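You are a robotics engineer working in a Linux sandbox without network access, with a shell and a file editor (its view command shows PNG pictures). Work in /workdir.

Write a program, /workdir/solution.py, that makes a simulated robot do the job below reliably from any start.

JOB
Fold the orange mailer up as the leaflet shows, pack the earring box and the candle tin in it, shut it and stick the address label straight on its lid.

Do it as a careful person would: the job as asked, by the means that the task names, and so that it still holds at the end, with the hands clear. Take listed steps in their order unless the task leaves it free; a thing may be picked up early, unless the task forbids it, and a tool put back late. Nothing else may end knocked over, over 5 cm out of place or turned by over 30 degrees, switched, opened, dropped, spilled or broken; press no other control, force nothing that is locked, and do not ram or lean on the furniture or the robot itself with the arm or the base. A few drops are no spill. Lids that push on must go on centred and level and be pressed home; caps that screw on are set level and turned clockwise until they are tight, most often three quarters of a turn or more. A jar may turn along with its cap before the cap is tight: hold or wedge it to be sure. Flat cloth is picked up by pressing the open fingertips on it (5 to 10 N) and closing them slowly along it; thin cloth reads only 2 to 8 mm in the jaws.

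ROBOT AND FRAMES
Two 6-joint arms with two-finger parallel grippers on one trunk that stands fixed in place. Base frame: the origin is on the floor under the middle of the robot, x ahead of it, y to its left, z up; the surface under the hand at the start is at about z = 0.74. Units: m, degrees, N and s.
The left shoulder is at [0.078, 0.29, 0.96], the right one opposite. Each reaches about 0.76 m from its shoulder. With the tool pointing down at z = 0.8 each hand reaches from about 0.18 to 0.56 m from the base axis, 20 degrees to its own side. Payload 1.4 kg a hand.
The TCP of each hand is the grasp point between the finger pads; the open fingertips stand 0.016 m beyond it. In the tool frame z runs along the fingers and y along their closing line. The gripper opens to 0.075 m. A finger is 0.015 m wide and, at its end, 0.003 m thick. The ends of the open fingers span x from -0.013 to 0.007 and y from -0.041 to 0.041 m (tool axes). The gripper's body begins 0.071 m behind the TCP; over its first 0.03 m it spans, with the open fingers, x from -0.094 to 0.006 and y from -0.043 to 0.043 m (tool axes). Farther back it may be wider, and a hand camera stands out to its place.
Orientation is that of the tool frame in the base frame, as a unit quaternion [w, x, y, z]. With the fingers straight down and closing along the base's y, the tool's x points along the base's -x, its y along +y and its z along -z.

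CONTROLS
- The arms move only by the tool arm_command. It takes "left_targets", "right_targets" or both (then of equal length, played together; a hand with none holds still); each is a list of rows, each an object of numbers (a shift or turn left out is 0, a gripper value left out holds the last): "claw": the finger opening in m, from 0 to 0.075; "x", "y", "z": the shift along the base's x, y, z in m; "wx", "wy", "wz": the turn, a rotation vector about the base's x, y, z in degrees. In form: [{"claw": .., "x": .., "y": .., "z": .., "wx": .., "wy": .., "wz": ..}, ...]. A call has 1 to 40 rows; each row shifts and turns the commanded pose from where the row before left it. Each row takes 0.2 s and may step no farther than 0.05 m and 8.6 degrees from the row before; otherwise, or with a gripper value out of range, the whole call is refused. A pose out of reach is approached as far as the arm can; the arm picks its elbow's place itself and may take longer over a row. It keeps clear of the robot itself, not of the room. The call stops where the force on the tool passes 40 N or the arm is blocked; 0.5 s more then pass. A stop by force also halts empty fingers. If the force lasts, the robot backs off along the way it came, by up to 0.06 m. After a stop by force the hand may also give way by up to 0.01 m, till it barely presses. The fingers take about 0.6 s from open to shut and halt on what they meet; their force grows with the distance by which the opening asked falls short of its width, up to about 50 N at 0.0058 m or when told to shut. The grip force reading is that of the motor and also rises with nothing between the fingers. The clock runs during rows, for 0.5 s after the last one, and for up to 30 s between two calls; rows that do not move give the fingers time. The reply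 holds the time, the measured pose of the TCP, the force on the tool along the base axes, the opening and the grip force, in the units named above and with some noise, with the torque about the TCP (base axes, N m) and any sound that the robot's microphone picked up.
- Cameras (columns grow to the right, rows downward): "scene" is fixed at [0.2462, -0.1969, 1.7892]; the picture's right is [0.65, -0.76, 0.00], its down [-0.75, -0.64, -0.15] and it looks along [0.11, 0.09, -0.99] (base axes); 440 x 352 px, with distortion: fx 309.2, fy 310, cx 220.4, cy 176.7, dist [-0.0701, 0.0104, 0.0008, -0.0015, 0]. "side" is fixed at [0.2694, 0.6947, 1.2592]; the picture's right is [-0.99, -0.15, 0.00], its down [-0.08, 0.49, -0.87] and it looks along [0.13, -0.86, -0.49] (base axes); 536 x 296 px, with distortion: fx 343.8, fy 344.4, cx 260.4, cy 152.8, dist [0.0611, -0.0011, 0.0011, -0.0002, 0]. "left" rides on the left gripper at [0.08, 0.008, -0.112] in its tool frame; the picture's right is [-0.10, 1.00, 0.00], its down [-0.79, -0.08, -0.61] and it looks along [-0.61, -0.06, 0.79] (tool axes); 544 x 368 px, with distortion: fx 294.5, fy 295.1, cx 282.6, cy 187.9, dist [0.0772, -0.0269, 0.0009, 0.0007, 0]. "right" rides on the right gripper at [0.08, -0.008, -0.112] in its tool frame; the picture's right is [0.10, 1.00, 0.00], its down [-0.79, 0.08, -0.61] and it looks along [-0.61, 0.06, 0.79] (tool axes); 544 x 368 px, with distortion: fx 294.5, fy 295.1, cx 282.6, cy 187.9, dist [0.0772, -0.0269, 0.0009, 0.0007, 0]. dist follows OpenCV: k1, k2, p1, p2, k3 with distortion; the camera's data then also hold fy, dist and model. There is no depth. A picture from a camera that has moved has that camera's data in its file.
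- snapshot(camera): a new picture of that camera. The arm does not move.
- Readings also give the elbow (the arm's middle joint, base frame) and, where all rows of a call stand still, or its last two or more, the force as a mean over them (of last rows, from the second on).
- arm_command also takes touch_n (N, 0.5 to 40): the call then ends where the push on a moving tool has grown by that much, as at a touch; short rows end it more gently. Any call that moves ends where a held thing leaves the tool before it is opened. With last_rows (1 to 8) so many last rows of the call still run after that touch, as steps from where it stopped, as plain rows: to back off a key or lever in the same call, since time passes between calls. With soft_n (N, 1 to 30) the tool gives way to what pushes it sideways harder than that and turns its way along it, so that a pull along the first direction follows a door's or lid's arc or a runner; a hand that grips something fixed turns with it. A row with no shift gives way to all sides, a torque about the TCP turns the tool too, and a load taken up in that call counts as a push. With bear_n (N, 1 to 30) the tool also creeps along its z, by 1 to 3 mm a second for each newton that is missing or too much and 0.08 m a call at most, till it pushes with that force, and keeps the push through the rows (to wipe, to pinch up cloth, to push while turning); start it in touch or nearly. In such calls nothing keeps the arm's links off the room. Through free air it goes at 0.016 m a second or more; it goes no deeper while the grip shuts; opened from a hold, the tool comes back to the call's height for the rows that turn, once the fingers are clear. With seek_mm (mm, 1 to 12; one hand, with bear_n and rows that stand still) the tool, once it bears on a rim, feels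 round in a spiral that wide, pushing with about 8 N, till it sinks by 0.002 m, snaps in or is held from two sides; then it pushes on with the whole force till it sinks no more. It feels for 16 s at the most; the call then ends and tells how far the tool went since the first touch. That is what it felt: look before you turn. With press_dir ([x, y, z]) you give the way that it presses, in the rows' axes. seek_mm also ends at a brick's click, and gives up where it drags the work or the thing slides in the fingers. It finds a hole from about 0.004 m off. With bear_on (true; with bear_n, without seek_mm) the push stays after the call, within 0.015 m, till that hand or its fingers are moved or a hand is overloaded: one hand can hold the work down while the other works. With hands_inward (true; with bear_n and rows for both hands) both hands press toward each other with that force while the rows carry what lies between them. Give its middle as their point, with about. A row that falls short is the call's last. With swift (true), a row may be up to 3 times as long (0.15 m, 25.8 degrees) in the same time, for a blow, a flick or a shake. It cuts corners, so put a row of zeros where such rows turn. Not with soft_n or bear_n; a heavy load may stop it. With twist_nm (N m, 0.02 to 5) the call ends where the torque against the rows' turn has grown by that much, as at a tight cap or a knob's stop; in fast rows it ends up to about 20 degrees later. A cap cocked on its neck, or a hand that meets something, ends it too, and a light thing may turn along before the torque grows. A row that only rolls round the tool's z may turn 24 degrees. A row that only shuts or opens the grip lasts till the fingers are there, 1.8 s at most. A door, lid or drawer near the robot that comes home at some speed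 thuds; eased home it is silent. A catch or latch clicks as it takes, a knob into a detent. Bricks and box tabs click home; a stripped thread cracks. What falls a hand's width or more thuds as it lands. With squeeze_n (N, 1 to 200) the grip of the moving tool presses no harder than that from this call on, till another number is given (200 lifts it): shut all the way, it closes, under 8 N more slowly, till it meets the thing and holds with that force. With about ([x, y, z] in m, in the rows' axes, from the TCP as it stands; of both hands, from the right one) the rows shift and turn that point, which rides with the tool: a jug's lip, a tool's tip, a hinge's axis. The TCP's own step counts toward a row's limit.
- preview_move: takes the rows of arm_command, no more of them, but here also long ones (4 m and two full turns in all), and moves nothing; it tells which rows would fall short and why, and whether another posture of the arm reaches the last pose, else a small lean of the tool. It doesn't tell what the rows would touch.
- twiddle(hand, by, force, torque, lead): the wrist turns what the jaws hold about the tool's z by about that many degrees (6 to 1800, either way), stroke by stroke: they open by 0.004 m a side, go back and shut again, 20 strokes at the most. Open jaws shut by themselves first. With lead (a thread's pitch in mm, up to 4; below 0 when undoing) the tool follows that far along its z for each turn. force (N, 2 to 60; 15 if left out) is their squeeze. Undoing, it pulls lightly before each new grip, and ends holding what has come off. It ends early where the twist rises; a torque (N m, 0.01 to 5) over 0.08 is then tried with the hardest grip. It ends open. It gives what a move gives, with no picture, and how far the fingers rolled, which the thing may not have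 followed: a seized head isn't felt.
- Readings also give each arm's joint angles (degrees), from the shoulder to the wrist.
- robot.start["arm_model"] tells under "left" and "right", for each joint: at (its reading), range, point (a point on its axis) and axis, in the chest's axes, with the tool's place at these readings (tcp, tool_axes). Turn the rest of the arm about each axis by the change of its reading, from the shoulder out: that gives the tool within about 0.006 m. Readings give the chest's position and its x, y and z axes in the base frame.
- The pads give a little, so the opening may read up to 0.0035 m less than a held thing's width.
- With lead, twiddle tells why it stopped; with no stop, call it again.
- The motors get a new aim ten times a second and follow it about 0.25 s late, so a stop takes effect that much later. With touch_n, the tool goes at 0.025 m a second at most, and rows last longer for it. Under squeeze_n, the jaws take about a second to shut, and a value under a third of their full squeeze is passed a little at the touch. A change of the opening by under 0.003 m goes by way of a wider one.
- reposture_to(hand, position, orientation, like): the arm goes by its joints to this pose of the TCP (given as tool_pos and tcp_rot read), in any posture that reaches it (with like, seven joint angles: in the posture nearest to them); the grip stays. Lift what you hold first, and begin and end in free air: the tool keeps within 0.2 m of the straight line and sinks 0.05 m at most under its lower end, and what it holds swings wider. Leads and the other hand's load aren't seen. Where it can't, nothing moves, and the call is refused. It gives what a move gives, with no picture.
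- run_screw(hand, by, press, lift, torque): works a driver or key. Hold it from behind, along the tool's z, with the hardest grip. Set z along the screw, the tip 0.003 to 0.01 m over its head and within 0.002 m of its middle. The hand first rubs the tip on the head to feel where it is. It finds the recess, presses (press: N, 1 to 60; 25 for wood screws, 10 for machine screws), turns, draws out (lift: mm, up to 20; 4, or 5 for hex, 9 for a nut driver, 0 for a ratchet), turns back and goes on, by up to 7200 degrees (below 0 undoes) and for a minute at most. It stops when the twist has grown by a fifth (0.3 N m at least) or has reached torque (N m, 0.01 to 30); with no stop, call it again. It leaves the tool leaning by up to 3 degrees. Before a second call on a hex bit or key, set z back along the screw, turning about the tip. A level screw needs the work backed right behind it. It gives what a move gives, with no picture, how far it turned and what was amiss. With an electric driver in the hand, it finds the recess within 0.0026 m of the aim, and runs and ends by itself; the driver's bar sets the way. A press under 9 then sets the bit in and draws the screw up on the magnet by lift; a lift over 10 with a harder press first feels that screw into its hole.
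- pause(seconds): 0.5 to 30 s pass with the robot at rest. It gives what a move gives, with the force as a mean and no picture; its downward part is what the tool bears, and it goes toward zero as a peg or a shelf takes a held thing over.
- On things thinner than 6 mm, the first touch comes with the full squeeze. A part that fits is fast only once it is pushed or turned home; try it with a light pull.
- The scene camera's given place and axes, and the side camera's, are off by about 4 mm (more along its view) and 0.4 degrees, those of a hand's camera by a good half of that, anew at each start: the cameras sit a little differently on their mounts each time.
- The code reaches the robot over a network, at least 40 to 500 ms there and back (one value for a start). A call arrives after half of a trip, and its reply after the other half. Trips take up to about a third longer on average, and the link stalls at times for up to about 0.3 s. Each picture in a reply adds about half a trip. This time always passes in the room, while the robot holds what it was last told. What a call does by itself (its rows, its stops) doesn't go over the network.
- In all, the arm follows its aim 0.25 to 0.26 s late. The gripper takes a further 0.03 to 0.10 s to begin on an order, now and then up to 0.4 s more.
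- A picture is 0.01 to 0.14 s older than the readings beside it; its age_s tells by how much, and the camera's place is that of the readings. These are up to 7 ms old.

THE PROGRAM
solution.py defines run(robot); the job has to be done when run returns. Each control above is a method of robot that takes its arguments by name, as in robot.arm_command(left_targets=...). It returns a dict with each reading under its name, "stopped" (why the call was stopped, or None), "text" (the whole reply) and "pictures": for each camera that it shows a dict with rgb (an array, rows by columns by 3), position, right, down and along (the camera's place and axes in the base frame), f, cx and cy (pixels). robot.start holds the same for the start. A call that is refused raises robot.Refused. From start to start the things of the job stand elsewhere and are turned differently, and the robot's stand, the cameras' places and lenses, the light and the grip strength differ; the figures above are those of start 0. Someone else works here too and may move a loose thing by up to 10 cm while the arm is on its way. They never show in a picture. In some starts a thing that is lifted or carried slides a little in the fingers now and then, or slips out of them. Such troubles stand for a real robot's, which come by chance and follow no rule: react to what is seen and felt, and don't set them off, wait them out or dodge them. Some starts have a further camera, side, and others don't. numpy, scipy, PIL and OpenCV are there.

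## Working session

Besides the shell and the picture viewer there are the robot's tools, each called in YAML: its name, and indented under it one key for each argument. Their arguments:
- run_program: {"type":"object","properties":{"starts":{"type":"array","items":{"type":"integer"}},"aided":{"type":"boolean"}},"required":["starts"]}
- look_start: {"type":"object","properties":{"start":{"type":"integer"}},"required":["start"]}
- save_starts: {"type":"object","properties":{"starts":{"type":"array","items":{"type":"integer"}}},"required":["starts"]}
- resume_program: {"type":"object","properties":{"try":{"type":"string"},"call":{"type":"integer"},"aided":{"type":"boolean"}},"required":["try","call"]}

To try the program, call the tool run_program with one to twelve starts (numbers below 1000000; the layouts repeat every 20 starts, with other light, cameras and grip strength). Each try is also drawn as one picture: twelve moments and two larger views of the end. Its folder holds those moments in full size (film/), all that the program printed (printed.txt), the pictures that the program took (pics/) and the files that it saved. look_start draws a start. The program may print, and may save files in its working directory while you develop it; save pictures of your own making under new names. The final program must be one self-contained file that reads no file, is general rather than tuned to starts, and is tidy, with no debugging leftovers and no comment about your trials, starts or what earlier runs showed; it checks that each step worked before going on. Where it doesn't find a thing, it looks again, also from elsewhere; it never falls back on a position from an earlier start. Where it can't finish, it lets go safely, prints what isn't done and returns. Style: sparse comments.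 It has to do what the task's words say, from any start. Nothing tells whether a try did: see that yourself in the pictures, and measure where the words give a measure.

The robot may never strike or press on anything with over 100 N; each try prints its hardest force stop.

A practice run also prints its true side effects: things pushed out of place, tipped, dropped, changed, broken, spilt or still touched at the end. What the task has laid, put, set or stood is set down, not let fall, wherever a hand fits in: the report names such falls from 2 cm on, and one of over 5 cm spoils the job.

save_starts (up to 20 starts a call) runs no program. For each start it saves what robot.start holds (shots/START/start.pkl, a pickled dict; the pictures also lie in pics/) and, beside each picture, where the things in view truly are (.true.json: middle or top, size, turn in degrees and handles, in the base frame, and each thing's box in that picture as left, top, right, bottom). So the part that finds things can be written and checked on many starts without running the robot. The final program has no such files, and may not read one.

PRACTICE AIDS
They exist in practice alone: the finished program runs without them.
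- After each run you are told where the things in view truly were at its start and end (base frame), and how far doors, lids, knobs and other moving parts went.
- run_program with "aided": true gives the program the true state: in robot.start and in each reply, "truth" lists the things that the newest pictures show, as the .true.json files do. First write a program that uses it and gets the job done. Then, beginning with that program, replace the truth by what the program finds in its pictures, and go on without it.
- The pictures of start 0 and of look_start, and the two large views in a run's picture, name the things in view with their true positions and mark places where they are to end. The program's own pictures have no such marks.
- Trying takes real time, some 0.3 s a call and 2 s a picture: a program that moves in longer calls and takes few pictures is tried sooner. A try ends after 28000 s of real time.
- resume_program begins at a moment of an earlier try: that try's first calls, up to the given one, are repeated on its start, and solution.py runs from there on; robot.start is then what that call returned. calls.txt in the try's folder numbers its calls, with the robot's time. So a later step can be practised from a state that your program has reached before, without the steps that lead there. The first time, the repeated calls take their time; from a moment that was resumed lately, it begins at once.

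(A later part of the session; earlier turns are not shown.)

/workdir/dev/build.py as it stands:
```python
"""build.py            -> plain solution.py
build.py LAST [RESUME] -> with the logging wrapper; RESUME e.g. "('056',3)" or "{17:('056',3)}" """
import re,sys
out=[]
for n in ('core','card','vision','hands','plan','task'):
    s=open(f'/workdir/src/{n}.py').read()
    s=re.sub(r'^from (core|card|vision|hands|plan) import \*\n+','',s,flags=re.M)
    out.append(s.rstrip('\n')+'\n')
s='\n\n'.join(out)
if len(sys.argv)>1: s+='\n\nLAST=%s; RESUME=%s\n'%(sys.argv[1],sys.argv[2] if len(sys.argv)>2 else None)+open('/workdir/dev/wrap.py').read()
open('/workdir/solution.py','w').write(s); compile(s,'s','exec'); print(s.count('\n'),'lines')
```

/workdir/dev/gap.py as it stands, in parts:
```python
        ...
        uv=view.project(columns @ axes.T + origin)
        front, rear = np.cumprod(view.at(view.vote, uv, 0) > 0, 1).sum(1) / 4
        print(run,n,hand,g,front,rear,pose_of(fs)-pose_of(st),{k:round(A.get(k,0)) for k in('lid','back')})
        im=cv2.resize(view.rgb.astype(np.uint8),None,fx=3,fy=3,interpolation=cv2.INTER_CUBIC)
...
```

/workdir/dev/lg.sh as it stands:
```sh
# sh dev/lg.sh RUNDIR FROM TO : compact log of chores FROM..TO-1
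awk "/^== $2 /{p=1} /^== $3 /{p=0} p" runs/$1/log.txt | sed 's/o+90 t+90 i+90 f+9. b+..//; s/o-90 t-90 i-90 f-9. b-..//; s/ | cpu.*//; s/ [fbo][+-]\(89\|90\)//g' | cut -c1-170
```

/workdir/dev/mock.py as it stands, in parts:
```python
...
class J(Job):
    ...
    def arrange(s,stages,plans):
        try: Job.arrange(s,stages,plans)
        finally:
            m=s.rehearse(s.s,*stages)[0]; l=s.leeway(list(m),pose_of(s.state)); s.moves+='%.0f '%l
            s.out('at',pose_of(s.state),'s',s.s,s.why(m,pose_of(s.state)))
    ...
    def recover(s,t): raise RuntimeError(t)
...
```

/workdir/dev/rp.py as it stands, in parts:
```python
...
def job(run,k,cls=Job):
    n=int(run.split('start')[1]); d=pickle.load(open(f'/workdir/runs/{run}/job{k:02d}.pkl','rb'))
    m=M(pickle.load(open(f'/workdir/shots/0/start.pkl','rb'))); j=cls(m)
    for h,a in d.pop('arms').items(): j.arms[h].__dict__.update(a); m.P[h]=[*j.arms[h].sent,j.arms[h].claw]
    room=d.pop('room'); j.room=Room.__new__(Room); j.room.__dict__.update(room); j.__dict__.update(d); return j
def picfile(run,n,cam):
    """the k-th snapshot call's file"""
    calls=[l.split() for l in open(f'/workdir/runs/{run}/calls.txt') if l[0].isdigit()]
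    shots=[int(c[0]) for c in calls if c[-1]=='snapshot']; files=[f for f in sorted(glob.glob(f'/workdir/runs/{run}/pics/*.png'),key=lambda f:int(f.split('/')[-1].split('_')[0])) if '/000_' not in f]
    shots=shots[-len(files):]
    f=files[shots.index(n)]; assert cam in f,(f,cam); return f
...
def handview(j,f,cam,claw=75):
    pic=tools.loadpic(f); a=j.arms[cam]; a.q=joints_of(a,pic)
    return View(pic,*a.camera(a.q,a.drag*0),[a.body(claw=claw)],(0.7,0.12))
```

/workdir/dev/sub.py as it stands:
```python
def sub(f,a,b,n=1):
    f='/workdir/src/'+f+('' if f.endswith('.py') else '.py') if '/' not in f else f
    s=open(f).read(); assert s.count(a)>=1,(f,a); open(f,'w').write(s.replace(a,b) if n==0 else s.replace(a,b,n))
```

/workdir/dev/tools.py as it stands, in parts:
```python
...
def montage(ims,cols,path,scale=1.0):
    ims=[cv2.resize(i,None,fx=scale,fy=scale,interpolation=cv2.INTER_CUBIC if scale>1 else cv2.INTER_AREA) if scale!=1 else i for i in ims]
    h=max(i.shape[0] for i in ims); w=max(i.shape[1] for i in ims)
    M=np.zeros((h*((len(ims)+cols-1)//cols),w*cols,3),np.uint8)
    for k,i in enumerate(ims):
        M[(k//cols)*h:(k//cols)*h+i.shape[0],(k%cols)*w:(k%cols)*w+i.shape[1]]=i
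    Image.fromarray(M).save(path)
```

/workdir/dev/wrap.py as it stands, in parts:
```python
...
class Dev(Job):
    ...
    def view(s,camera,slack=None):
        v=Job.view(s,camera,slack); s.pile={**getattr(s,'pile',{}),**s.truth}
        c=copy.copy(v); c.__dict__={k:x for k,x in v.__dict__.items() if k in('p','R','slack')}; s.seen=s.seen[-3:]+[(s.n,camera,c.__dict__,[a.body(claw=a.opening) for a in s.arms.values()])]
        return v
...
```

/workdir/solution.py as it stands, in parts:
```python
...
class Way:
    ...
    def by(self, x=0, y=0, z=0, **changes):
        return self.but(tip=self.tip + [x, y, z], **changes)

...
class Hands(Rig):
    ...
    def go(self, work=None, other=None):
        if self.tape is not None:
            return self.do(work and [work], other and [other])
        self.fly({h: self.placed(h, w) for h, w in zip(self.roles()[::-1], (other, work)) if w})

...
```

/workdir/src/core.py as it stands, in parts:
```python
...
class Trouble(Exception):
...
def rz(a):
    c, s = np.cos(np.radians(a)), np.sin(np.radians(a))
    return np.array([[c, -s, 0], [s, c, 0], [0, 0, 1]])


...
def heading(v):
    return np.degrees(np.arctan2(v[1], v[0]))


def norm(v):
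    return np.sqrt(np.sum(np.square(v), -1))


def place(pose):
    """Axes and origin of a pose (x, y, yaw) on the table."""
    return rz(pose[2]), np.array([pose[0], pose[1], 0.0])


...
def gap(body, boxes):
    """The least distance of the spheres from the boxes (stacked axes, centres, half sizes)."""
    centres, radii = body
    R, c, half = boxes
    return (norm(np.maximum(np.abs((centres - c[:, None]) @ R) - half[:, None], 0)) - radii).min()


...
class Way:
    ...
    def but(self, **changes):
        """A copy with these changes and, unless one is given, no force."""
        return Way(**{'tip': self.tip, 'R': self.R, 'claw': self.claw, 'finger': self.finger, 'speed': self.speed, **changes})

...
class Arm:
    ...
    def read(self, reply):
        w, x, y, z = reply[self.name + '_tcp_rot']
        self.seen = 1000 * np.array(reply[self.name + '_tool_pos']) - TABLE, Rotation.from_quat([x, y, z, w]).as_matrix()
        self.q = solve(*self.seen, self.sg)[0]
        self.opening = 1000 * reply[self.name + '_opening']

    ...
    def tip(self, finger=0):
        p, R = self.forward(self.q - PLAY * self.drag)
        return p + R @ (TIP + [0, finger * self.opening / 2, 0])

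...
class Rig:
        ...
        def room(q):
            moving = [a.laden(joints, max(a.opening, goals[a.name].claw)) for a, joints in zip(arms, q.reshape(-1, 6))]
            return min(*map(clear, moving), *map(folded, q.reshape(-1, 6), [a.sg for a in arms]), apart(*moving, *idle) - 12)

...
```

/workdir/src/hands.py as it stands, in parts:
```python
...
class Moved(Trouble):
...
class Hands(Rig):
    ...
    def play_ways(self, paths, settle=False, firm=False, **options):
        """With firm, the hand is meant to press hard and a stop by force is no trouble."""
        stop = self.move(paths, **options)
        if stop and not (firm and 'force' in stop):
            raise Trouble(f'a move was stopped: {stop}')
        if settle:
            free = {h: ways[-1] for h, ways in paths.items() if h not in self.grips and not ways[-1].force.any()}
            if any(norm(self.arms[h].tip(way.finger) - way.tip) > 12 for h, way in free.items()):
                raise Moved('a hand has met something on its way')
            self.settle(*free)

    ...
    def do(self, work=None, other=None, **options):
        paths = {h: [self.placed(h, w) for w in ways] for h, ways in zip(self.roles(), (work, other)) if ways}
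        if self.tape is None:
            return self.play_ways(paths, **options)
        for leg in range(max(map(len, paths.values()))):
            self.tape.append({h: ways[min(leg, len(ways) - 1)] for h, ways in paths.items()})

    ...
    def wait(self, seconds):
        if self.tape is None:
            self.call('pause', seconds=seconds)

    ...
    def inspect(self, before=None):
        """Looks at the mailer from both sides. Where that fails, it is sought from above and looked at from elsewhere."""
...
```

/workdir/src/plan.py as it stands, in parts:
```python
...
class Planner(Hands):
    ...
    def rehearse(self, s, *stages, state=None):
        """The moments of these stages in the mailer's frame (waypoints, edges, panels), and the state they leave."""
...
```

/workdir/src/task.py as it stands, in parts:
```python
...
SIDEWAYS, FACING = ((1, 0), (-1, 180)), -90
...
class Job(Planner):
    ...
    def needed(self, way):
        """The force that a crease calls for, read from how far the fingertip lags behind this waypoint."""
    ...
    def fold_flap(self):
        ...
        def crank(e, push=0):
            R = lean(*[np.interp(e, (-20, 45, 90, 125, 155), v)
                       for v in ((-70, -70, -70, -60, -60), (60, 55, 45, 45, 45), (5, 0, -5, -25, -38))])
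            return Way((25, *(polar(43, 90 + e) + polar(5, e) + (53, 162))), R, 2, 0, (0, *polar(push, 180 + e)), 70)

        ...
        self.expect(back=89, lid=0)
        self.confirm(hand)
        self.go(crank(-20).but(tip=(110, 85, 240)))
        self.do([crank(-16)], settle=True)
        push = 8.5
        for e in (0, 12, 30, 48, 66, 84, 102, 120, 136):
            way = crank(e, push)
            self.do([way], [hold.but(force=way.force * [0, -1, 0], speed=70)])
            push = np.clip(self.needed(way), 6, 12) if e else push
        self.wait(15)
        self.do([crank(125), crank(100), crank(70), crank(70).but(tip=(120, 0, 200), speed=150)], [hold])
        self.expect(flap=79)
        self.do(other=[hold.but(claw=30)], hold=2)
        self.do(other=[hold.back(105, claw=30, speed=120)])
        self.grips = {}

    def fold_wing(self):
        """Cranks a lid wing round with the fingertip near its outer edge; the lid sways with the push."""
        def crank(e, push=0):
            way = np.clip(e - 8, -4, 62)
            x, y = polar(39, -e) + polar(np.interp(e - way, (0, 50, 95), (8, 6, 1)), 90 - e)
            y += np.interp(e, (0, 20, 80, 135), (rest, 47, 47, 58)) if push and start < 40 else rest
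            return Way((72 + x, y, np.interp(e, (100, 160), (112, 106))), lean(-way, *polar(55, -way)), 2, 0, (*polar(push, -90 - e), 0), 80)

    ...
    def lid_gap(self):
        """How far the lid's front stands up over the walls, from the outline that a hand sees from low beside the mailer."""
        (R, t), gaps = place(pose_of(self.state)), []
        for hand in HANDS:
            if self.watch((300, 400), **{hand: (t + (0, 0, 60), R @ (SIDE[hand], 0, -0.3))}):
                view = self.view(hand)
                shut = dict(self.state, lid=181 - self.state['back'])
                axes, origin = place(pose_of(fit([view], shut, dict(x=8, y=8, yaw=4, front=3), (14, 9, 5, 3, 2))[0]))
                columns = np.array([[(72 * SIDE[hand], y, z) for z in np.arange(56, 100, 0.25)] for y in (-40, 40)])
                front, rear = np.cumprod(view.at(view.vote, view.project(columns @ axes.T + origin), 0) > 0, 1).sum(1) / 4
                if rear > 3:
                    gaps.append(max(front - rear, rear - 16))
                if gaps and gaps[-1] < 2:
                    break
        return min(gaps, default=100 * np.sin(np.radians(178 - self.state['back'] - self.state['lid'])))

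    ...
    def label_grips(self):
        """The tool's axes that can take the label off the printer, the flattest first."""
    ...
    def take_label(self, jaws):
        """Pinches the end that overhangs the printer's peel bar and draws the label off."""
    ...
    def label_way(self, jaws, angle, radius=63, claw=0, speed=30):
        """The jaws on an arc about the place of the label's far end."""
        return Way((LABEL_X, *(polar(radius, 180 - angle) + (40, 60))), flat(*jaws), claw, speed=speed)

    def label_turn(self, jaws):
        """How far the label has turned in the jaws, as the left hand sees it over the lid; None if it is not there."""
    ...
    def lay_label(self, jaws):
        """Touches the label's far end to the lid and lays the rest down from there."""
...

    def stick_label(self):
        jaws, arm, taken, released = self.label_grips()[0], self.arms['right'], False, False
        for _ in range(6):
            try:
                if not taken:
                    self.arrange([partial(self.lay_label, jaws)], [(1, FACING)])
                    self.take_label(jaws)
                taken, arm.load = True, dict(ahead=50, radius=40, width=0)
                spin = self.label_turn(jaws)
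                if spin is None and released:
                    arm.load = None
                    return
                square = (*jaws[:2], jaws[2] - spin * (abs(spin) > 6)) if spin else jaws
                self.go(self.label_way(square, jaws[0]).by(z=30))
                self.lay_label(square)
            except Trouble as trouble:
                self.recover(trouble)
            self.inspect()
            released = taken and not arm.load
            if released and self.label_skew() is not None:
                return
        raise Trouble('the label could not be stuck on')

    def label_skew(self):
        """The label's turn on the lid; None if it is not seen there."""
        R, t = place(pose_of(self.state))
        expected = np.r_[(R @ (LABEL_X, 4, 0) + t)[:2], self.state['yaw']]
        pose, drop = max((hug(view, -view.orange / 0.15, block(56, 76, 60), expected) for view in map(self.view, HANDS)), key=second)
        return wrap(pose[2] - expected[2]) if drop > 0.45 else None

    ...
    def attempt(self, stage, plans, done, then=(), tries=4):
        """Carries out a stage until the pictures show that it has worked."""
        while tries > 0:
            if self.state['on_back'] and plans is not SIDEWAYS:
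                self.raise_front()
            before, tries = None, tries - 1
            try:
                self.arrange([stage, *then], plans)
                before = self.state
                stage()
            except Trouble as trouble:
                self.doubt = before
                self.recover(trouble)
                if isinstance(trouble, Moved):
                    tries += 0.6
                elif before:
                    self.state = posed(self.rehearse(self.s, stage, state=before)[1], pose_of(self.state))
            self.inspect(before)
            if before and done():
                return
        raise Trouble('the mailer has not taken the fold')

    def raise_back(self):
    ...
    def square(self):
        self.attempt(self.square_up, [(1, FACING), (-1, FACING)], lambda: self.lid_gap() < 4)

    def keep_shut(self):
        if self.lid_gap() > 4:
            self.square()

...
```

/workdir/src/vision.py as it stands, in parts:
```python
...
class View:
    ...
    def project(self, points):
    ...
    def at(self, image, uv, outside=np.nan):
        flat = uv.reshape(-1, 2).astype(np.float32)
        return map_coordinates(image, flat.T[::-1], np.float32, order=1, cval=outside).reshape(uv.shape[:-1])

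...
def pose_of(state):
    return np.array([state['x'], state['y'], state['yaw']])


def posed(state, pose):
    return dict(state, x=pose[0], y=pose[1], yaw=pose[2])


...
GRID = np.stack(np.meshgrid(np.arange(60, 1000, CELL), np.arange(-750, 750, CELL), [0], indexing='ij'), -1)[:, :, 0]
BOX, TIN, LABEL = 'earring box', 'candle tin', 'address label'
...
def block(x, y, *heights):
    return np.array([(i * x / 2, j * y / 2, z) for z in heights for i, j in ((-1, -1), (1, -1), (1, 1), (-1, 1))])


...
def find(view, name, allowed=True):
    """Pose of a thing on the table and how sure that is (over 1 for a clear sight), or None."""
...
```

```bash
cd /workdir && python - <<'E'
import sys; sys.path.insert(0,'dev')
from sub import sub
sub('task',"""            push = np.clip(self.needed(way), 6, 12) if e else push
        self.wait(15)
        self.do([crank(125), crank(100), crank(70), crank(70).but(tip=(120, 0, 200), speed=150)], [hold])
""","""            push = np.clip(self.needed(way), 6, 12) if e else push
            # a flap that is bent too far would not bind on the front wall
            R, t = place(pose_of(self.state))
            y, z = ((self.arms[hand].tip() - t) @ R)[1:] - (53, 162)
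            if self.tape is None and heading((z, -y)) > 113:
                break
        self.wait(15)
        self.do([crank(a) for a in np.linspace(e - 11, 70, 3)] + [crank(70).but(tip=(120, 0, 200), speed=150)], [hold])
""")
sub('task',"""                front, rear = np.cumprod(view.at(view.vote, view.project(columns @ axes.T + origin), 0) > 0, 1).sum(1) / 4
""","""                card = [np.r_[0, np.flatnonzero(row > 0) / 4] for row in view.at(view.vote, view.project(columns @ axes.T + origin), 0)]
                # the label may lie across the card in this view
                front, rear = [heights[np.argmax(np.diff(heights, append=np.inf) > 18)] for heights in card]
""")
sub('task',"""        self.attempt(self.square_up, [(1, FACING), (-1, FACING)], lambda: self.lid_gap() < 4)

    def keep_shut(self):
        if self.lid_gap() > 4:
""","""        for allowed in (2.5, 4, 5, 6):
            self.attempt(self.square_up, [(1, FACING), (-1, FACING)], lambda: True)
            if self.lid_gap() < allowed:
                return
        raise Trouble('the lid does not stay shut')

    def keep_shut(self):
        if self.lid_gap() > 2.5:
""")
sub('task',"""            before, tries = None, tries - 1
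""","""            before, moved = None, False
""")
sub('task',"""                if isinstance(trouble, Moved):
                    tries += 0.6
                elif before:
                    self.state = posed(self.rehearse(self.s, stage, state=before)[1], pose_of(self.state))
            self.inspect(before)
            if before and done():
                return
        raise Trouble('the mailer has not taken the fold')
""","""                moved = isinstance(trouble, Moved)
                if before and not moved:
                    self.state = posed(self.rehearse(self.s, stage, state=before)[1], pose_of(self.state))
            self.inspect(before)
            if before and not moved and done():
                return
            tries -= 0.4 if moved else 1
        if not done():
            raise Trouble('the mailer has not taken the fold')
""")
sub('hands',"way.tip) > 12 for h","way.tip) > 15 for h")
s=open('dev/gap.py').read()
s=s.replace("        front, rear = np.cumprod(view.at(view.vote, uv, 0) > 0, 1).sum(1) / 4\n","        card = [np.r_[0, np.flatnonzero(row > 0) / 4] for row in view.at(view.vote, uv, 0)]\n        front, rear = [heights[np.argmax(np.diff(heights, append=np.inf) > 18)] for heights in card]\n")
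open('dev/gap.py','w').write(s)
E
grep -n "^def heading" -A3 src/core.py; python dev/gap.py $(ls runs | grep 082 | grep -v 69); sh dev/lg.sh 082_start51 6 7 | cut -c1-180 | sed -n '1,200p' | grep -A45 -m1 ' 28[0-9] '
```

```text
62:def heading(v):
63-    return np.degrees(np.arctan2(v[1], v[0]))
64-
65-
082_start47 604 left 1.5 8.25 6.75 [1.5 0.  0.2] {'lid': 91, 'back': 91}
082_start47 651 left 0.25 7.0 6.75 [ 1.2 -0.9  0.1] {'lid': 91, 'back': 0}
082_start50 533 left 0.5 8.0 7.25 [ 1.1 -1.1  0.1] {'lid': 92, 'back': 0}
082_start50 582 left 0.0 7.25 7.25 [ 1.2 -0.5  0.2] {'lid': 92, 'back': 0}
082_start51 619 left 0.75 7.75 7.0 [-0.7 -0.  -0.1] {'lid': 91, 'back': 0}
082_start51 679 left -0.5 6.75 7.25 [-0.3 -0.3 -0.3] {'lid': 91, 'back': 91}
082_start58 539 right 1.0 9.0 7.75 [-1.2 -1.1 -0.2] {'lid': 87, 'back': 0}
082_start58 588 right 7.5 13.75 6.25 [-1.6 -0.6  0.1] {'lid': 82, 'back': 0}
082_start58 609 left -6.25 6.75 6.0 [-0.2  0.8  0.1] {'lid': 87, 'back': 0}
082_start59 575 left -0.5 6.75 7.25 [1.3 0.1 0.6] {'lid': 92, 'back': 91}
082_start59 630 left -0.75 6.5 7.5 [1.8 0.2 0.7] {'lid': 92, 'back': 0}
082_start60 582 left -0.5 6.5 7.0 [1.8 0.1 0.3] {'lid': 91, 'back': 91}
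082_start60 669 left 0.0 7.0 7.0 [1.2 0.2 0.2] {'lid': 91, 'back': 0}
082_start61 565 left 0.0 7.25 7.25 [1.  0.5 0.4] {'lid': 91, 'back': 0}
082_start61 613 left -0.5 7.0 7.5 [0.6 1.  0.5] {'lid': 91, 'back': 0}
082_start63 580 left 0.75 6.75 6.0 [-1.2 -1.4 -0.2] {'lid': 91, 'back': 0}
082_start63 631 left 0.0 5.75 6.0 [-0.5 -0.8 -0.1] {'lid': 91, 'back': 0}
082_start66 593 left -1.75 6.25 8.0 [-0.4  1.7  0.3] {'lid': 91, 'back': 91}
082_start66 644 left -0.5 6.25 7.0 [-0.9  1.1  0.5] {'lid': 91, 'back': 0}
    280 r(215 -5 52) e(2 -0 -1) F(-1 2 -1) o1.5 | (-7 2 1) o+36 t+1 i+1
    281 r(108 56 102) e(-1 1 -1) F(-2 4 -1) o1.5 | (-7 2 1) B88 w+7
    283 r(215 -5 52) e(1 -1 0) F(-1 1 -1) o1.5 | (-7 2 1) B82
  LOOK 285 r (445 120 -110)  F91 B83 o+35 t+7 i+-5 b+86 f-94 b-88 | true (-4 -1 1) F90 B82 o+36 f-93 b-88
    286 r(38 34 66) e(2 -2 -5) F(3 -0 4) o56.3 | (-4 -1 1) t+77 i+23 w+2
    287 r(43 37 32) e(-2 -3 -4) F(3 -1 3) o50.7 | (-4 -1 1) t+84 i+54
  ! 288 stopped in row 5 (right hand): the held thing left the tool; the commanded pose is now the measured one
    289 r(77 37 27) e(1 -0 -2) F(-3 -2 -1) o13.4 | (-4 -1 1) t+70 i+103
    290 r(79 37 14) e(-1 1 5) F(2 -1 6) o15.1 | (-4 -1 1) t+72 i+101
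  ! 291 stopped in row 3 (right hand): the held thing left the tool; the commanded pose is now the measured one
    292 r(79 37 14) e(1 2 5) F(-1 -1 9) o9.3 | (-5 -0 1) t+74 i+106
  ! 293 None right hand out of reach, approached as far as the arm can: row 2 (row 2: the arm would meet the other arm; short by 0.003 m and 0.0 degrees)
  ! 295 None right hand out of reach, approached as far as the arm can: row 4 (row 4: the arm would meet the other arm; short by 0.004 m and 1.0 degrees)
  ! 297 None right hand out of reach, approached as far as the arm can: row 2 (row 2: the arm would meet the other arm; short by 0.028 m and 4.0 degrees)
  ! 299 None right hand out of reach, approached as far as the arm can: row 2 (row 2: the arm would meet the other arm; short by 0.045 m and 6.0 degrees)
    299 r(79 37 14) e(2 2 4) F(2 0 9) o9.3 | (-5 -0 1) t+80 i+100
  TROUBLE 299 a move was stopped: out of reach
  LOOK 310 l r (445 119 -109)  F82 B83 L4 o+91 t+45 i+92 b+88 f-94 b-93 | true (-5 -1 0) F82 L5 t+80 i+100 f-93
```

```bash
cd /workdir && python - <<'E'
import sys; sys.path.insert(0,'dev')
from sub import sub
sub('plan',"""        if not found or found[1] < 0.8 or norm(found[0][:2] - known[:2]) > 20 or abs(spin) > 15:
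            raise Moved(f'the {name} is not where it was')
        way = way.but(tip=(*found[0][:2], way.tip[2]), R=rz(spin) @ way.R)
""","""        if found and found[1] > 0.8 and norm(found[0][:2] - known[:2]) < 20 and abs(spin) < 15:
            way = way.but(tip=(*found[0][:2], way.tip[2]), R=rz(spin) @ way.R)
        elif norm(self.missed[:2] - known[:2]) > 9:
            # where a new search has found it again, the search is trusted
            self.missed = known
            raise Moved(f'the {name} is not where it was')
""")
sub('hands',"""        self.grips, self.packed, self.locked = {}, {}, set()
""","""        self.grips, self.packed, self.locked, self.missed = {}, {}, set(), np.zeros(3)
""")
E
sh dev/lg.sh 082_start60 13 14 | cut -c1-170 | tail -16;  sh dev/lg.sh 082_start60 17 18 | cut -c1-170 | head -24
```

```text
  LOOK 456 r (429 39 -89)  F98 B90 T75   | true (0 2 -1) F89 B86 L7 i+85 t-95 i-84
    459 r(106 72 112) e(-1 1 -0) F(1 3 0) o1.0 | (-1 2 -1) 
    460 r(111 58 112) e(-3 -12 -4)r(-3 -0 1) F(-0 7 -1) o1.0 | (-1 2 -1) w+8
    461 r(111 41 112) e(-5 -10 1)r(-2 1 1) F(1 4 0) o1.0 | (0 2 -2) w+16
    462 r(107 28 112) e(-2 -3 0) F(2 4 -0) o1.0 | (0 2 -2) w+26
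    463 r(98 17 112) e(-5 -1 5) F(1 4 -0) o1.0 | (0 2 -2) w+50
    464 r(86 10 112) e(-1 4 6)r(2 1 -1) F(3 3 0) o1.0 | (0 2 -2) T64 w+70
    465 r(72 11 112) e(8 11 6)r(2 0 -3) F(8 -2 2) o1.0 | (-1 2 -1) L14 w+77
    466 r(57 19 110) e(13 17 10)r(3 -0 -4) F(7 -2 1) o0.9 | (-7 7 2) L9 w+83
    467 r(44 31 108) e(21 24 15)r(4 0 -6) F(8 -3 1) o0.9 | (-9 8 2) L4 w+101
    468 r(36 44 106) e(18 22 11)r(3 0 -6) F(6 -5 2) o0.9 | (-9 8 2) L-8 w+134
    469 r(34 52 106) e(18 19 10)r(3 -0 -5) F(2 -2 -0) o0.9 | (-9 8 2) w+149
    471 r(135 -25 130) e(-1 0 4) F(-1 2 -1) o1.1 | (-9 8 2) B84 w+89 t-94 i-86
    472 l(-40 -58 32) e(1 -3 -2) F(0 2 -1) o26.6 | (-9 8 2) 
    473 l(-58 -61 85) e(1 -1 1) F(2 0 -2) o26.6 | (-9 6 2) 
  LOOK 479 l r (432 48 -87)  F89 B85 T64  w+90  | true (0 2 -0) T64 t+93 i+86 w+89 t-94 i-86
== 17 the address label call 582 t 1172 cpu 47
  AT 582 (421 -18 -60) s 1 leeway 20
  SEEK 598 address label (487 -343 -88) (456 -447 75 -67 0)
    602 r(291 -150 79) e(1 1 -0) F(0 -1 0) o22.0 | (2 3 0) 
  TROUBLE 603 the label is not in front of the fingers
  LOOK 608 l r (422 -18 -60)  F89 B92 L83 T87  w+91  w-90 | true (1 2 -0) F89 L91 T88 t+92 t-93 i-86 w-103
  AT 608 (422 -18 -60) s 1 leeway 21
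  SEEK 624 address label (454 -446 -67) (456 -447 75 -67 0)
    628 r(380 -237 79) e(-2 -0 -2) F(-1 -1 1) o22.4 | (1 2 -0) 
    632 r(384 -211 76) e(-0 0 0) F(1 -1 1) o22.4 | (1 2 -0) 
    633 r(385 -209 81) e(-1 -2 0) F(1 -1 -0) o13.1 | (1 2 -0) 
    634 r(385 -209 82) e(-1 -1 4) F(-1 -1 0) o0.5 | (1 2 -0) 
    635 r(378 -257 136) e(-2 -0 1) F(-1 1 -1) o0.5 | (1 2 -0) 
  LOOK 642 l (423 -18 -60)  F88 B93 L82 T86  w+91  w-90 | true (1 1 -0) F89 B91 L91 T88 t+92 t-93 i-86 w-103
  TURN 643 2.0685197391801182
  LOOK 648 (423 -19 -59)  F87 B96 L82 T86  w+91  w-90 | true (-0 1 -1) F89 B91 L91 T88 t+92 t-93 i-86 w-103
    651 r(12 -2 119) e(-2 2 1) F(1 -2 0) o0.5 | (1 1 -0) 
  LOOK 652 (423 -19 -59)  F87 B96 L82 T86  w+91  w-90 | true (-0 1 -1) F89 B91 L91 T88 t+92 t-93 i-86 w-103
    653 r(12 -23 67) e(0 5 4) F(1 0 2) o0.5 | (1 1 -0) 
    654 l(7 27 60) e(-3 -3 4) F(-2 -1 11) o2.0 | (1 2 -1) 
    655 r(12 -23 67) e(1 8 7) F(1 0 2) o12.2 | (1 2 -1) 
    656 r(52 -80 122) e(1 2 4) F(-2 2 -1) o12.2 | (1 2 -1) 
    658 l(-38 12 110) e(0 -3 1) F(2 1 -1) o2.3 | (1 -4 -0) 
  LOOK 664 l r (418 -20 -60)  F89 B92 L83 T86  w+90  w-90 | true (1 2 -0) L91 t+92 i+87 w+89 t-93 i-87 w-103
```

```bash
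cd /workdir && grep -h "SEEK.*label\|room" runs/082_start60/log.txt; python - <<'E'
import sys; sys.path.insert(0,'dev')
from rp import *
run='082_start60'; j=job(run,17); print(j.things, j.room.right)
allowed = (GRID[..., 0] > j.room.front) & (GRID[..., 0] < 780) & (GRID[..., 1] > j.room.right)
allowed &= (j.room.low < 30) | (j.room.tall < 30)
ims=[]
for n in list(range(583,599))+list(range(609,625)):
    try: f=picfile(run,n,'right')
    except (AssertionError,ValueError): continue
    v=handview(j,f,'right'); r=find(v,LABEL,allowed); print(n,r,v.p)
    im=v.rgb.astype(np.uint8).copy()
    if r:
        R,t=place(r[0]); cv2.polylines(im,[v.project(block(56,76,75)@R.T+t).astype(np.int32)],True,(0,255,0),1)
    ims.append(im)
tools.montage(ims[:6],3,'v/a.png')
E
```

```text
  SEEK 52 address label (456 -446 -67) (456 -447 75 -67 0)
  room 210.0 -579.0
  SEEK 598 address label (487 -343 -88) (456 -447 75 -67 0)
  SEEK 624 address label (454 -446 -67) (456 -447 75 -67 0)
{'address label': array([ 455.5, -446.5,  -67.3])} -579.0
585 (array([ 477. , -344.9,  -67.3]), np.float32(0.8071751)) [ 406.3 -450.5  298.8]
589 None [ 367.8 -285.7  355. ]
592 None [ 465.2 -311.9  403.8]
595 None [ 247.3 -287.5  355.2]
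598 None [ 338.  -128.1  375.2]
611 (array([ 455. , -447.5,  -67.3]), np.float32(0.98513156)) [ 445.6 -338.7  288.8]
615 (array([ 454.1, -447. ,  -67.3]), np.float32(0.99860966)) [ 362.8 -305.6  369. ]
618 None [ 425.9 -267.5  395.5]
621 None [ 242.5 -303.5  368.9]
624 None [ 335.1 -108.5  371.5]
```

View /workdir/v/a.png

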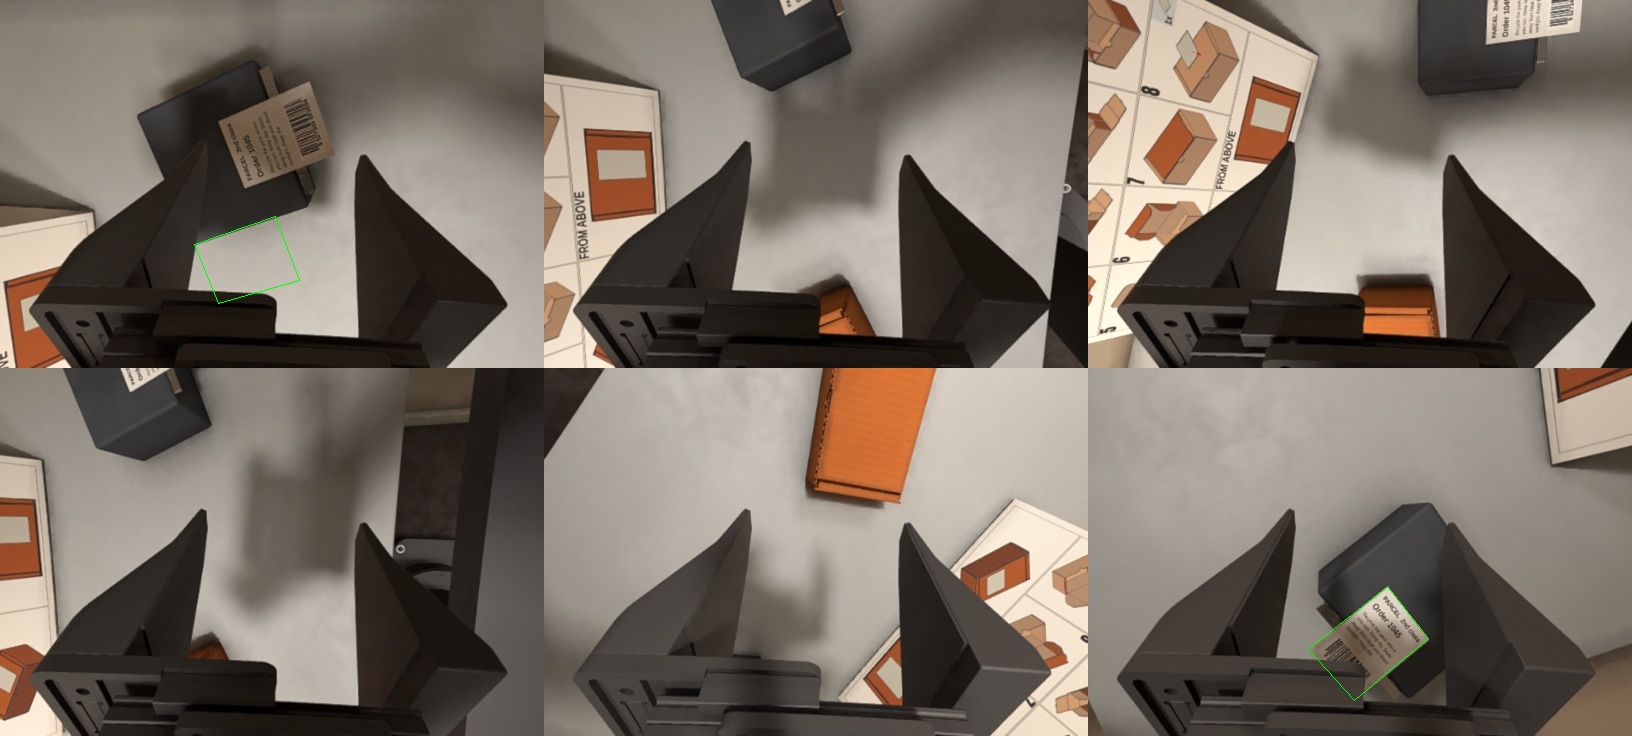

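```bash
cd /workdir && python - <<'E'
import sys; sys.path.insert(0,'dev')
from sub import sub
s=open('src/task.py').read()
a=s.index("    def stick_label(self):"); b=s.index("    def label_skew(self):")
s=s[:a]+'''    def stick_label(self):
        jaws, arm, taken, released = self.label_grips()[0], self.arms['right'], False, False
        for _ in range(7):
            try:
                if not taken:
                    self.arrange([partial(self.lay_label, jaws)], [(1, FACING)])
                    self.take_label(jaws)
                    taken, released = True, False
                arm.load = dict(ahead=50, radius=40, width=0)
                spin = self.label_turn(jaws)
                if spin is None and released:
                    # not in the hand: it lies on a lid that has risen, or still on the printer
                    taken, arm.load = False, None
                    self.keep_shut()
                else:
                    square = (*jaws[:2], jaws[2] - spin * (abs(spin) > 6)) if spin else jaws
                    self.go(self.label_way(square, jaws[0]).by(z=30))
                    self.lay_label(square)
            except Trouble as trouble:
                self.recover(trouble)
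            self.inspect()
            released = (taken or released) and not arm.load
            if released and self.label_skew() is not None:
                return
        raise Trouble('the label could not be stuck on')

'''+s[b:]
open('src/task.py','w').write(s)
E
for i in 9 10; do (OMP_NUM_THREADS=1 timeout 400 python dev/mock.py $i $((i+5)) 2>&1 | tail -8) & done; wait; python dev/build.py 20; awk 'length>130' solution.py | head -60 | wc -l
```

```text
9 front 363 ps30 30 30 s25 25 s30 30 30 30 28 pp28 p25 25 s30 17 17 27  | t 807 calls 333 pics 109 cpu 11 bad 0
14 front 258 s30 30 30 s24 23 s30 25 30 30 30 p30 p29 30 24 s18 18 29  | t 786 calls 315 pics 107 cpu 16 bad 0
10 front 258 pps30 30 30 s11 s26 s14 p19 28 30 25 p25 ps30 30 s27 s19 19 19  | t 889 calls 373 pics 121 cpu 22 bad 0
15 front 210 s30 30 30 s25 s25 s13 s30 30 30 p30 p30 ps30 30 s30 11 11 25  | t 862 calls 355 pics 120 cpu 21 bad 0
2397 lines
32
```

run_program:
  starts: [69,58,30,84,85,94,96,109,121,139]
  aided: true

```text
start 69: the program ran to its end; ended at 710 s after 386 calls; force stops 0; side effects: none; picture: runs/083_start69/film.png
truly, at the start (base frame, m): orange mailer middle [0.498, -0.19, 0.741], turned 43.0 degrees; earring box middle [0.601, 0.15, 0.748], turned -114.0 degrees; orange mailer inside top [0.496, -0.187, 0.743], turned 43.0 degrees; candle tin middle [0.68, 0.036, 0.748], turned 120.0 degrees; address label middle [0.633, -0.391, 0.815], turned -123.0 degrees; orange mailer left inner wall middle [0.37, -0.311, 0.741], turned to -0.0 degrees (shut 90.0, open 0.0); orange mailer left wall top middle [0.393, -0.29, 0.741], turned to -0.0 degrees (shut 90.0, open 0.0); orange mailer left outer wall middle [0.416, -0.268, 0.741], turned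 to -0.0 degrees (shut 90.0, open 0.0); orange mailer left back ear middle [0.37, -0.203, 0.741], turned to 0.0 degrees (shut 90.0, open 0.0); orange mailer left front ear middle [0.478, -0.318, 0.741], turned to -0.0 degrees (shut 90.0, open 0.0); orange mailer left lid wing middle [0.321, -0.138, 0.741], turned to 0.0 degrees (shut 90.0, open 0.0); orange mailer back wall middle [0.443, -0.132, 0.741], turned to -0.0 degrees (shut 90.0, open 0.0); orange mailer front wall middle [0.553, -0.249, 0.741], turned to 0.0 degrees (shut 90.0, open 0.0); orange mailer lid middle [0.389, -0.074, 0.741], turned to -0.0 degrees (shut 90.0, open 0.0); chimney middle [0.509, 0.405, 0.76], turned -90.0 degrees; chimney middle [0.509, 0.455, 0.76], turned -90.0 degrees
truly, at the end (base frame, m): orange mailer middle [0.451, 0.08, 0.741], turned -80.0 degrees; earring box middle [0.453, 0.053, 0.751], turned 9.0 degrees; orange mailer inside top [0.455, 0.081, 0.743], turned -80.0 degrees; candle tin middle [0.68, 0.036, 0.748], turned 120.0 degrees; address label middle [0.633, -0.391, 0.815], turned -123.0 degrees; orange mailer left lid wing middle [0.488, 0.181, 0.85], turned to -1.4 degrees (shut 90.0, open 0.0); orange mailer right lid wing middle [0.518, -0.003, 0.85], turned to 1.3 degrees (shut 90.0, open 0.0); orange mailer right wall top middle [0.465, 0.001, 0.799], turned to 94.5 degrees (shut 90.0, open 0.0); orange mailer tuck flap middle [0.502, 0.089, 0.925], turned to -0.1 degrees (shut 90.0, open 0.0); orange mailer left wall top middle [0.438, 0.159, 0.799], turned to 94.5 degrees (shut 90.0, open 0.0); orange mailer right front ear middle [0.436, -0.004, 0.769], turned to 89.4 degrees (shut 90.0, open 0.0); orange mailer right outer wall middle [0.465, -0.002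, 0.771], turned to 89.5 degrees (shut 90.0, open 0.0); orange mailer right inner wall middle [0.464, 0.005, 0.771], turned to 84.8 degrees (shut 90.0, open 0.0); orange mailer lid middle [0.503, 0.089, 0.849], turned to 2.4 degrees (shut 90.0, open 0.0); orange mailer right back ear middle [0.494, 0.006, 0.77], turned to 89.4 degrees (shut 90.0, open 0.0); orange mailer left front ear middle [0.409, 0.154, 0.769], turned to 89.4 degrees (shut 90.0, open 0.0)
truly, parts that move: orange mailer left inner wall turns from 90 (shut) to 0 (open) degrees: -0 at the start, -0 to 101.7 on the way, 84.8 at the end; orange mailer left wall top turns from 90 (shut) to 0 (open) degrees: -0 at the start, -0 to 98.1 on the way, 94.5 at the end; orange mailer left outer wall turns from 90 (shut) to 0 (open) degrees: -0 at the start, -0.2 to 90.4 on the way, 89.5 at the end; orange mailer left back ear turns from 90 (shut) to 0 (open) degrees: 0 at the start, -1.2 to 157.5 on the way, 89.4 at the end; orange mailer left front ear turns from 90 (shut) to 0 (open) degrees: -0 at the start, -0 to 162.1 on the way, 89.4 at the end; orange mailer left lid wing turns from 90 (shut) to 0 (open) degrees: 0 at the start, -1.5 to 4.6 on the way, -1.4 at the end; orange mailer back wall turns from 90 (shut) to 0 (open) degrees: -0 at the start, -0 to 138.4 on the way, 88.3 at the end; orange mailer front wall turns from 90 (shut) to 0 (open) degrees: 0 at the start, 0 to 104.5 on the way, 89.3 at the end
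the left hand cannot reach [654.  46.  78.]
the left hand cannot reach [654.  46.  78.]
the left hand cannot reach [654.  46.  78.]
the left hand cannot reach [654.  46.  78.]
the left hand cannot reach [654.  46.  78.]
the candle tin could not be packed
gave up at packing the candle tin

start 58: the program ran to its end; ended at 1033 s after 603 calls; force stops 0; side effects: none; picture: runs/083_start58/film.png
truly, at the start (base frame, m): orange mailer middle [0.509, 0.044, 0.741], turned -155.0 degrees; earring box middle [0.462, 0.196, 0.748], turned -129.0 degrees; orange mailer inside top [0.51, 0.04, 0.743], turned -155.0 degrees; candle tin middle [0.495, 0.286, 0.748], turned -175.0 degrees; address label middle [0.524, -0.39, 0.815], turned -97.0 degrees; orange mailer right inner wall middle [0.35, -0.032, 0.741], turned to -0.0 degrees (shut 90.0, open 0.0); orange mailer right wall top middle [0.378, -0.019, 0.741], turned to -0.0 degrees (shut 90.0, open 0.0); orange mailer right front ear middle [0.382, 0.071, 0.741], turned to -0.0 degrees (shut 90.0, open 0.0); orange mailer right outer wall middle [0.407, -0.005, 0.741], turned to -0.0 degrees (shut 90.0, open 0.0); orange mailer right back ear middle [0.45, -0.072, 0.741], turned to 0.0 degrees (shut 90.0, open 0.0); orange mailer front wall middle [0.474, 0.116, 0.741], turned to 0.0 degrees (shut 90.0, open 0.0); orange mailer right lid wing middle [0.493, -0.141, 0.741], turned to 0.0 degrees (shut 90.0, open 0.0); orange mailer back wall middle [0.543, -0.029, 0.741], turned to -0.0 degrees (shut 90.0, open 0.0); orange mailer left front ear middle [0.567, 0.159, 0.741], turned to -0.0 degrees (shut 90.0, open 0.0); orange mailer lid middle [0.577, -0.1, 0.741], turned to -0.0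 degrees (shut 90.0, open 0.0); orange mailer left outer wall middle [0.61, 0.092, 0.741], turned to -0.0 degrees (shut 90.0, open 0.0)
truly, at the end (base frame, m): orange mailer middle [0.438, 0.044, 0.741], turned -80.0 degrees; earring box middle [0.439, 0.016, 0.751], turned 10.0 degrees; orange mailer inside top [0.442, 0.045, 0.743], turned -80.0 degrees; candle tin middle [0.427, 0.072, 0.751], turned -166.0 degrees; address label middle [0.446, 0.033, 0.799], turned -80.0 degrees; orange mailer left front ear middle [0.395, 0.118, 0.77], turned to 89.4 degrees (shut 90.0, open 0.0); orange mailer left wall top middle [0.424, 0.123, 0.799], turned to 93.0 degrees (shut 90.0, open 0.0); orange mailer left outer wall middle [0.424, 0.126, 0.771], turned to 89.5 degrees (shut 90.0, open 0.0); orange mailer left inner wall middle [0.425, 0.119, 0.771], turned to 86.3 degrees (shut 90.0, open 0.0); orange mailer left lid wing middle [0.427, 0.111, 0.777], turned to 101.9 degrees (shut 90.0, open 0.0); orange mailer front wall middle [0.386, 0.035, 0.77], turned to 88.3 degrees (shut 90.0, open 0.0); orange mailer tuck flap middle [0.39, 0.036, 0.769], turned to 88.2 degrees (shut 90.0, open 0.0); orange mailer left back ear middle [0.452, 0.128, 0.769], turned to 89.5 degrees (shut 90.0, open 0.0); orange mailer lid middle [0.438, 0.044, 0.797], turned to 91.3 degrees (shut 90.0, open 0.0); orange mailer right front ear middle [0.422, -0.04, 0.77], turned to 89.4 degrees (shut 90.0, open 0.0); orange mailer right wall top middle [0.452, -0.035, 0.799], turned to 93.4 degrees (shut 90.0, open 0.0)
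truly, parts that move: orange mailer right inner wall turns from 90 (shut) to 0 (open) degrees: -0 at the start, -0.1 to 108.9 on the way, 85.9 at the end; orange mailer right wall top turns from 90 (shut) to 0 (open) degrees: -0 at the start, -0.2 to 94.8 on the way, 93.4 at the end; orange mailer right front ear turns from 90 (shut) to 0 (open) degrees: -0 at the start, -0 to 161.5 on the way, 89.4 at the end; orange mailer right outer wall turns from 90 (shut) to 0 (open) degrees: -0 at the start, -0.4 to 90.5 on the way, 89.5 at the end; orange mailer right back ear turns from 90 (shut) to 0 (open) degrees: 0 at the start, -0.8 to 154.2 on the way, 89.5 at the end; orange mailer front wall turns from 90 (shut) to 0 (open) degrees: 0 at the start, 0 to 105.5 on the way, 88.3 at the end; orange mailer right lid wing turns from 90 (shut) to 0 (open) degrees: 0 at the start, 0 to 172 on the way, 103.1 at the end; orange mailer back wall turns from 90 (shut) to 0 (open) degrees: -0 at the start, -0 to 138.1 on the way, 91.3 at the end
reached the end

start 30: the program ran to its end; ended at 1234 s after 610 calls; force stops 0; side effects: none; picture: runs/083_start30/film.png
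truly, at the start (base frame, m): orange mailer middle [0.466, 0.025, 0.741], turned 129.0 degrees; earring box middle [0.421, 0.339, 0.748], turned -159.0 degrees; orange mailer inside top [0.463, 0.022, 0.743], turned 129.0 degrees; candle tin middle [0.525, 0.221, 0.748], turned -77.0 degrees; address label middle [0.562, -0.357, 0.815], turned -62.0 degrees; orange mailer right inner wall middle [0.354, 0.161, 0.741], turned to -0.0 degrees (shut 90.0, open 0.0); orange mailer tuck flap middle [0.285, -0.124, 0.741], turned to -0.0 degrees (shut 90.0, open 0.0); orange mailer right wall top middle [0.374, 0.137, 0.741], turned to -0.0 degrees (shut 90.0, open 0.0); orange mailer lid middle [0.343, -0.076, 0.741], turned to -0.0 degrees (shut 90.0, open 0.0); orange mailer right outer wall middle [0.395, 0.112, 0.741], turned to -0.0 degrees (shut 90.0, open 0.0); orange mailer right back ear middle [0.34, 0.054, 0.741], turned to 0.0 degrees (shut 90.0, open 0.0); orange mailer right lid wing middle [0.284, -0.004, 0.741], turned to 0.0 degrees (shut 90.0, open 0.0); orange mailer right front ear middle [0.462, 0.154, 0.741], turned to -0.0 degrees (shut 90.0, open 0.0); orange mailer left lid wing middle [0.402, -0.148, 0.741], turned to 0.0 degrees (shut 90.0, open 0.0); orange mailer back wall middle [0.404, -0.026, 0.741], turned to -0.0 degrees (shut 90.0, open 0.0); orange mailer left back ear middle [0.47, -0.104, 0.741], turned to 0.0 degrees (shut 90.0, open 0.0)
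truly, at the end (base frame, m): orange mailer middle [0.384, 0.013, 0.741], turned -51.0 degrees; earring box middle [0.402, -0.014, 0.751], turned -141.0 degrees; orange mailer inside top [0.387, 0.016, 0.743], turned -51.0 degrees; candle tin middle [0.363, 0.029, 0.751], turned -39.0 degrees; address label middle [0.393, 0.005, 0.799], turned -52.0 degrees; orange mailer left wall top middle [0.334, 0.076, 0.799], turned to 93.0 degrees (shut 90.0, open 0.0); orange mailer left outer wall middle [0.332, 0.078, 0.771], turned to 89.5 degrees (shut 90.0, open 0.0); orange mailer left front ear middle [0.311, 0.057, 0.77], turned to 89.4 degrees (shut 90.0, open 0.0); orange mailer left inner wall middle [0.336, 0.073, 0.771], turned to 86.3 degrees (shut 90.0, open 0.0); orange mailer left lid wing middle [0.342, 0.067, 0.776], turned to 99.9 degrees (shut 90.0, open 0.0); orange mailer left back ear middle [0.356, 0.094, 0.769], turned to 89.5 degrees (shut 90.0, open 0.0); orange mailer front wall middle [0.344, -0.019, 0.77], turned to 88.8 degrees (shut 90.0, open 0.0); orange mailer tuck flap middle [0.346, -0.017, 0.769], turned to 88.2 degrees (shut 90.0, open 0.0); orange mailer lid middle [0.384, 0.014, 0.797], turned to 91.3 degrees (shut 90.0, open 0.0); orange mailer right front ear middle [0.411, -0.068, 0.77], turned to 89.4 degrees (shut 90.0, open 0.0); orange mailer right wall top middle [0.435, -0.049, 0.799], turned to 92.7 degrees (shut 90.0, open 0.0)
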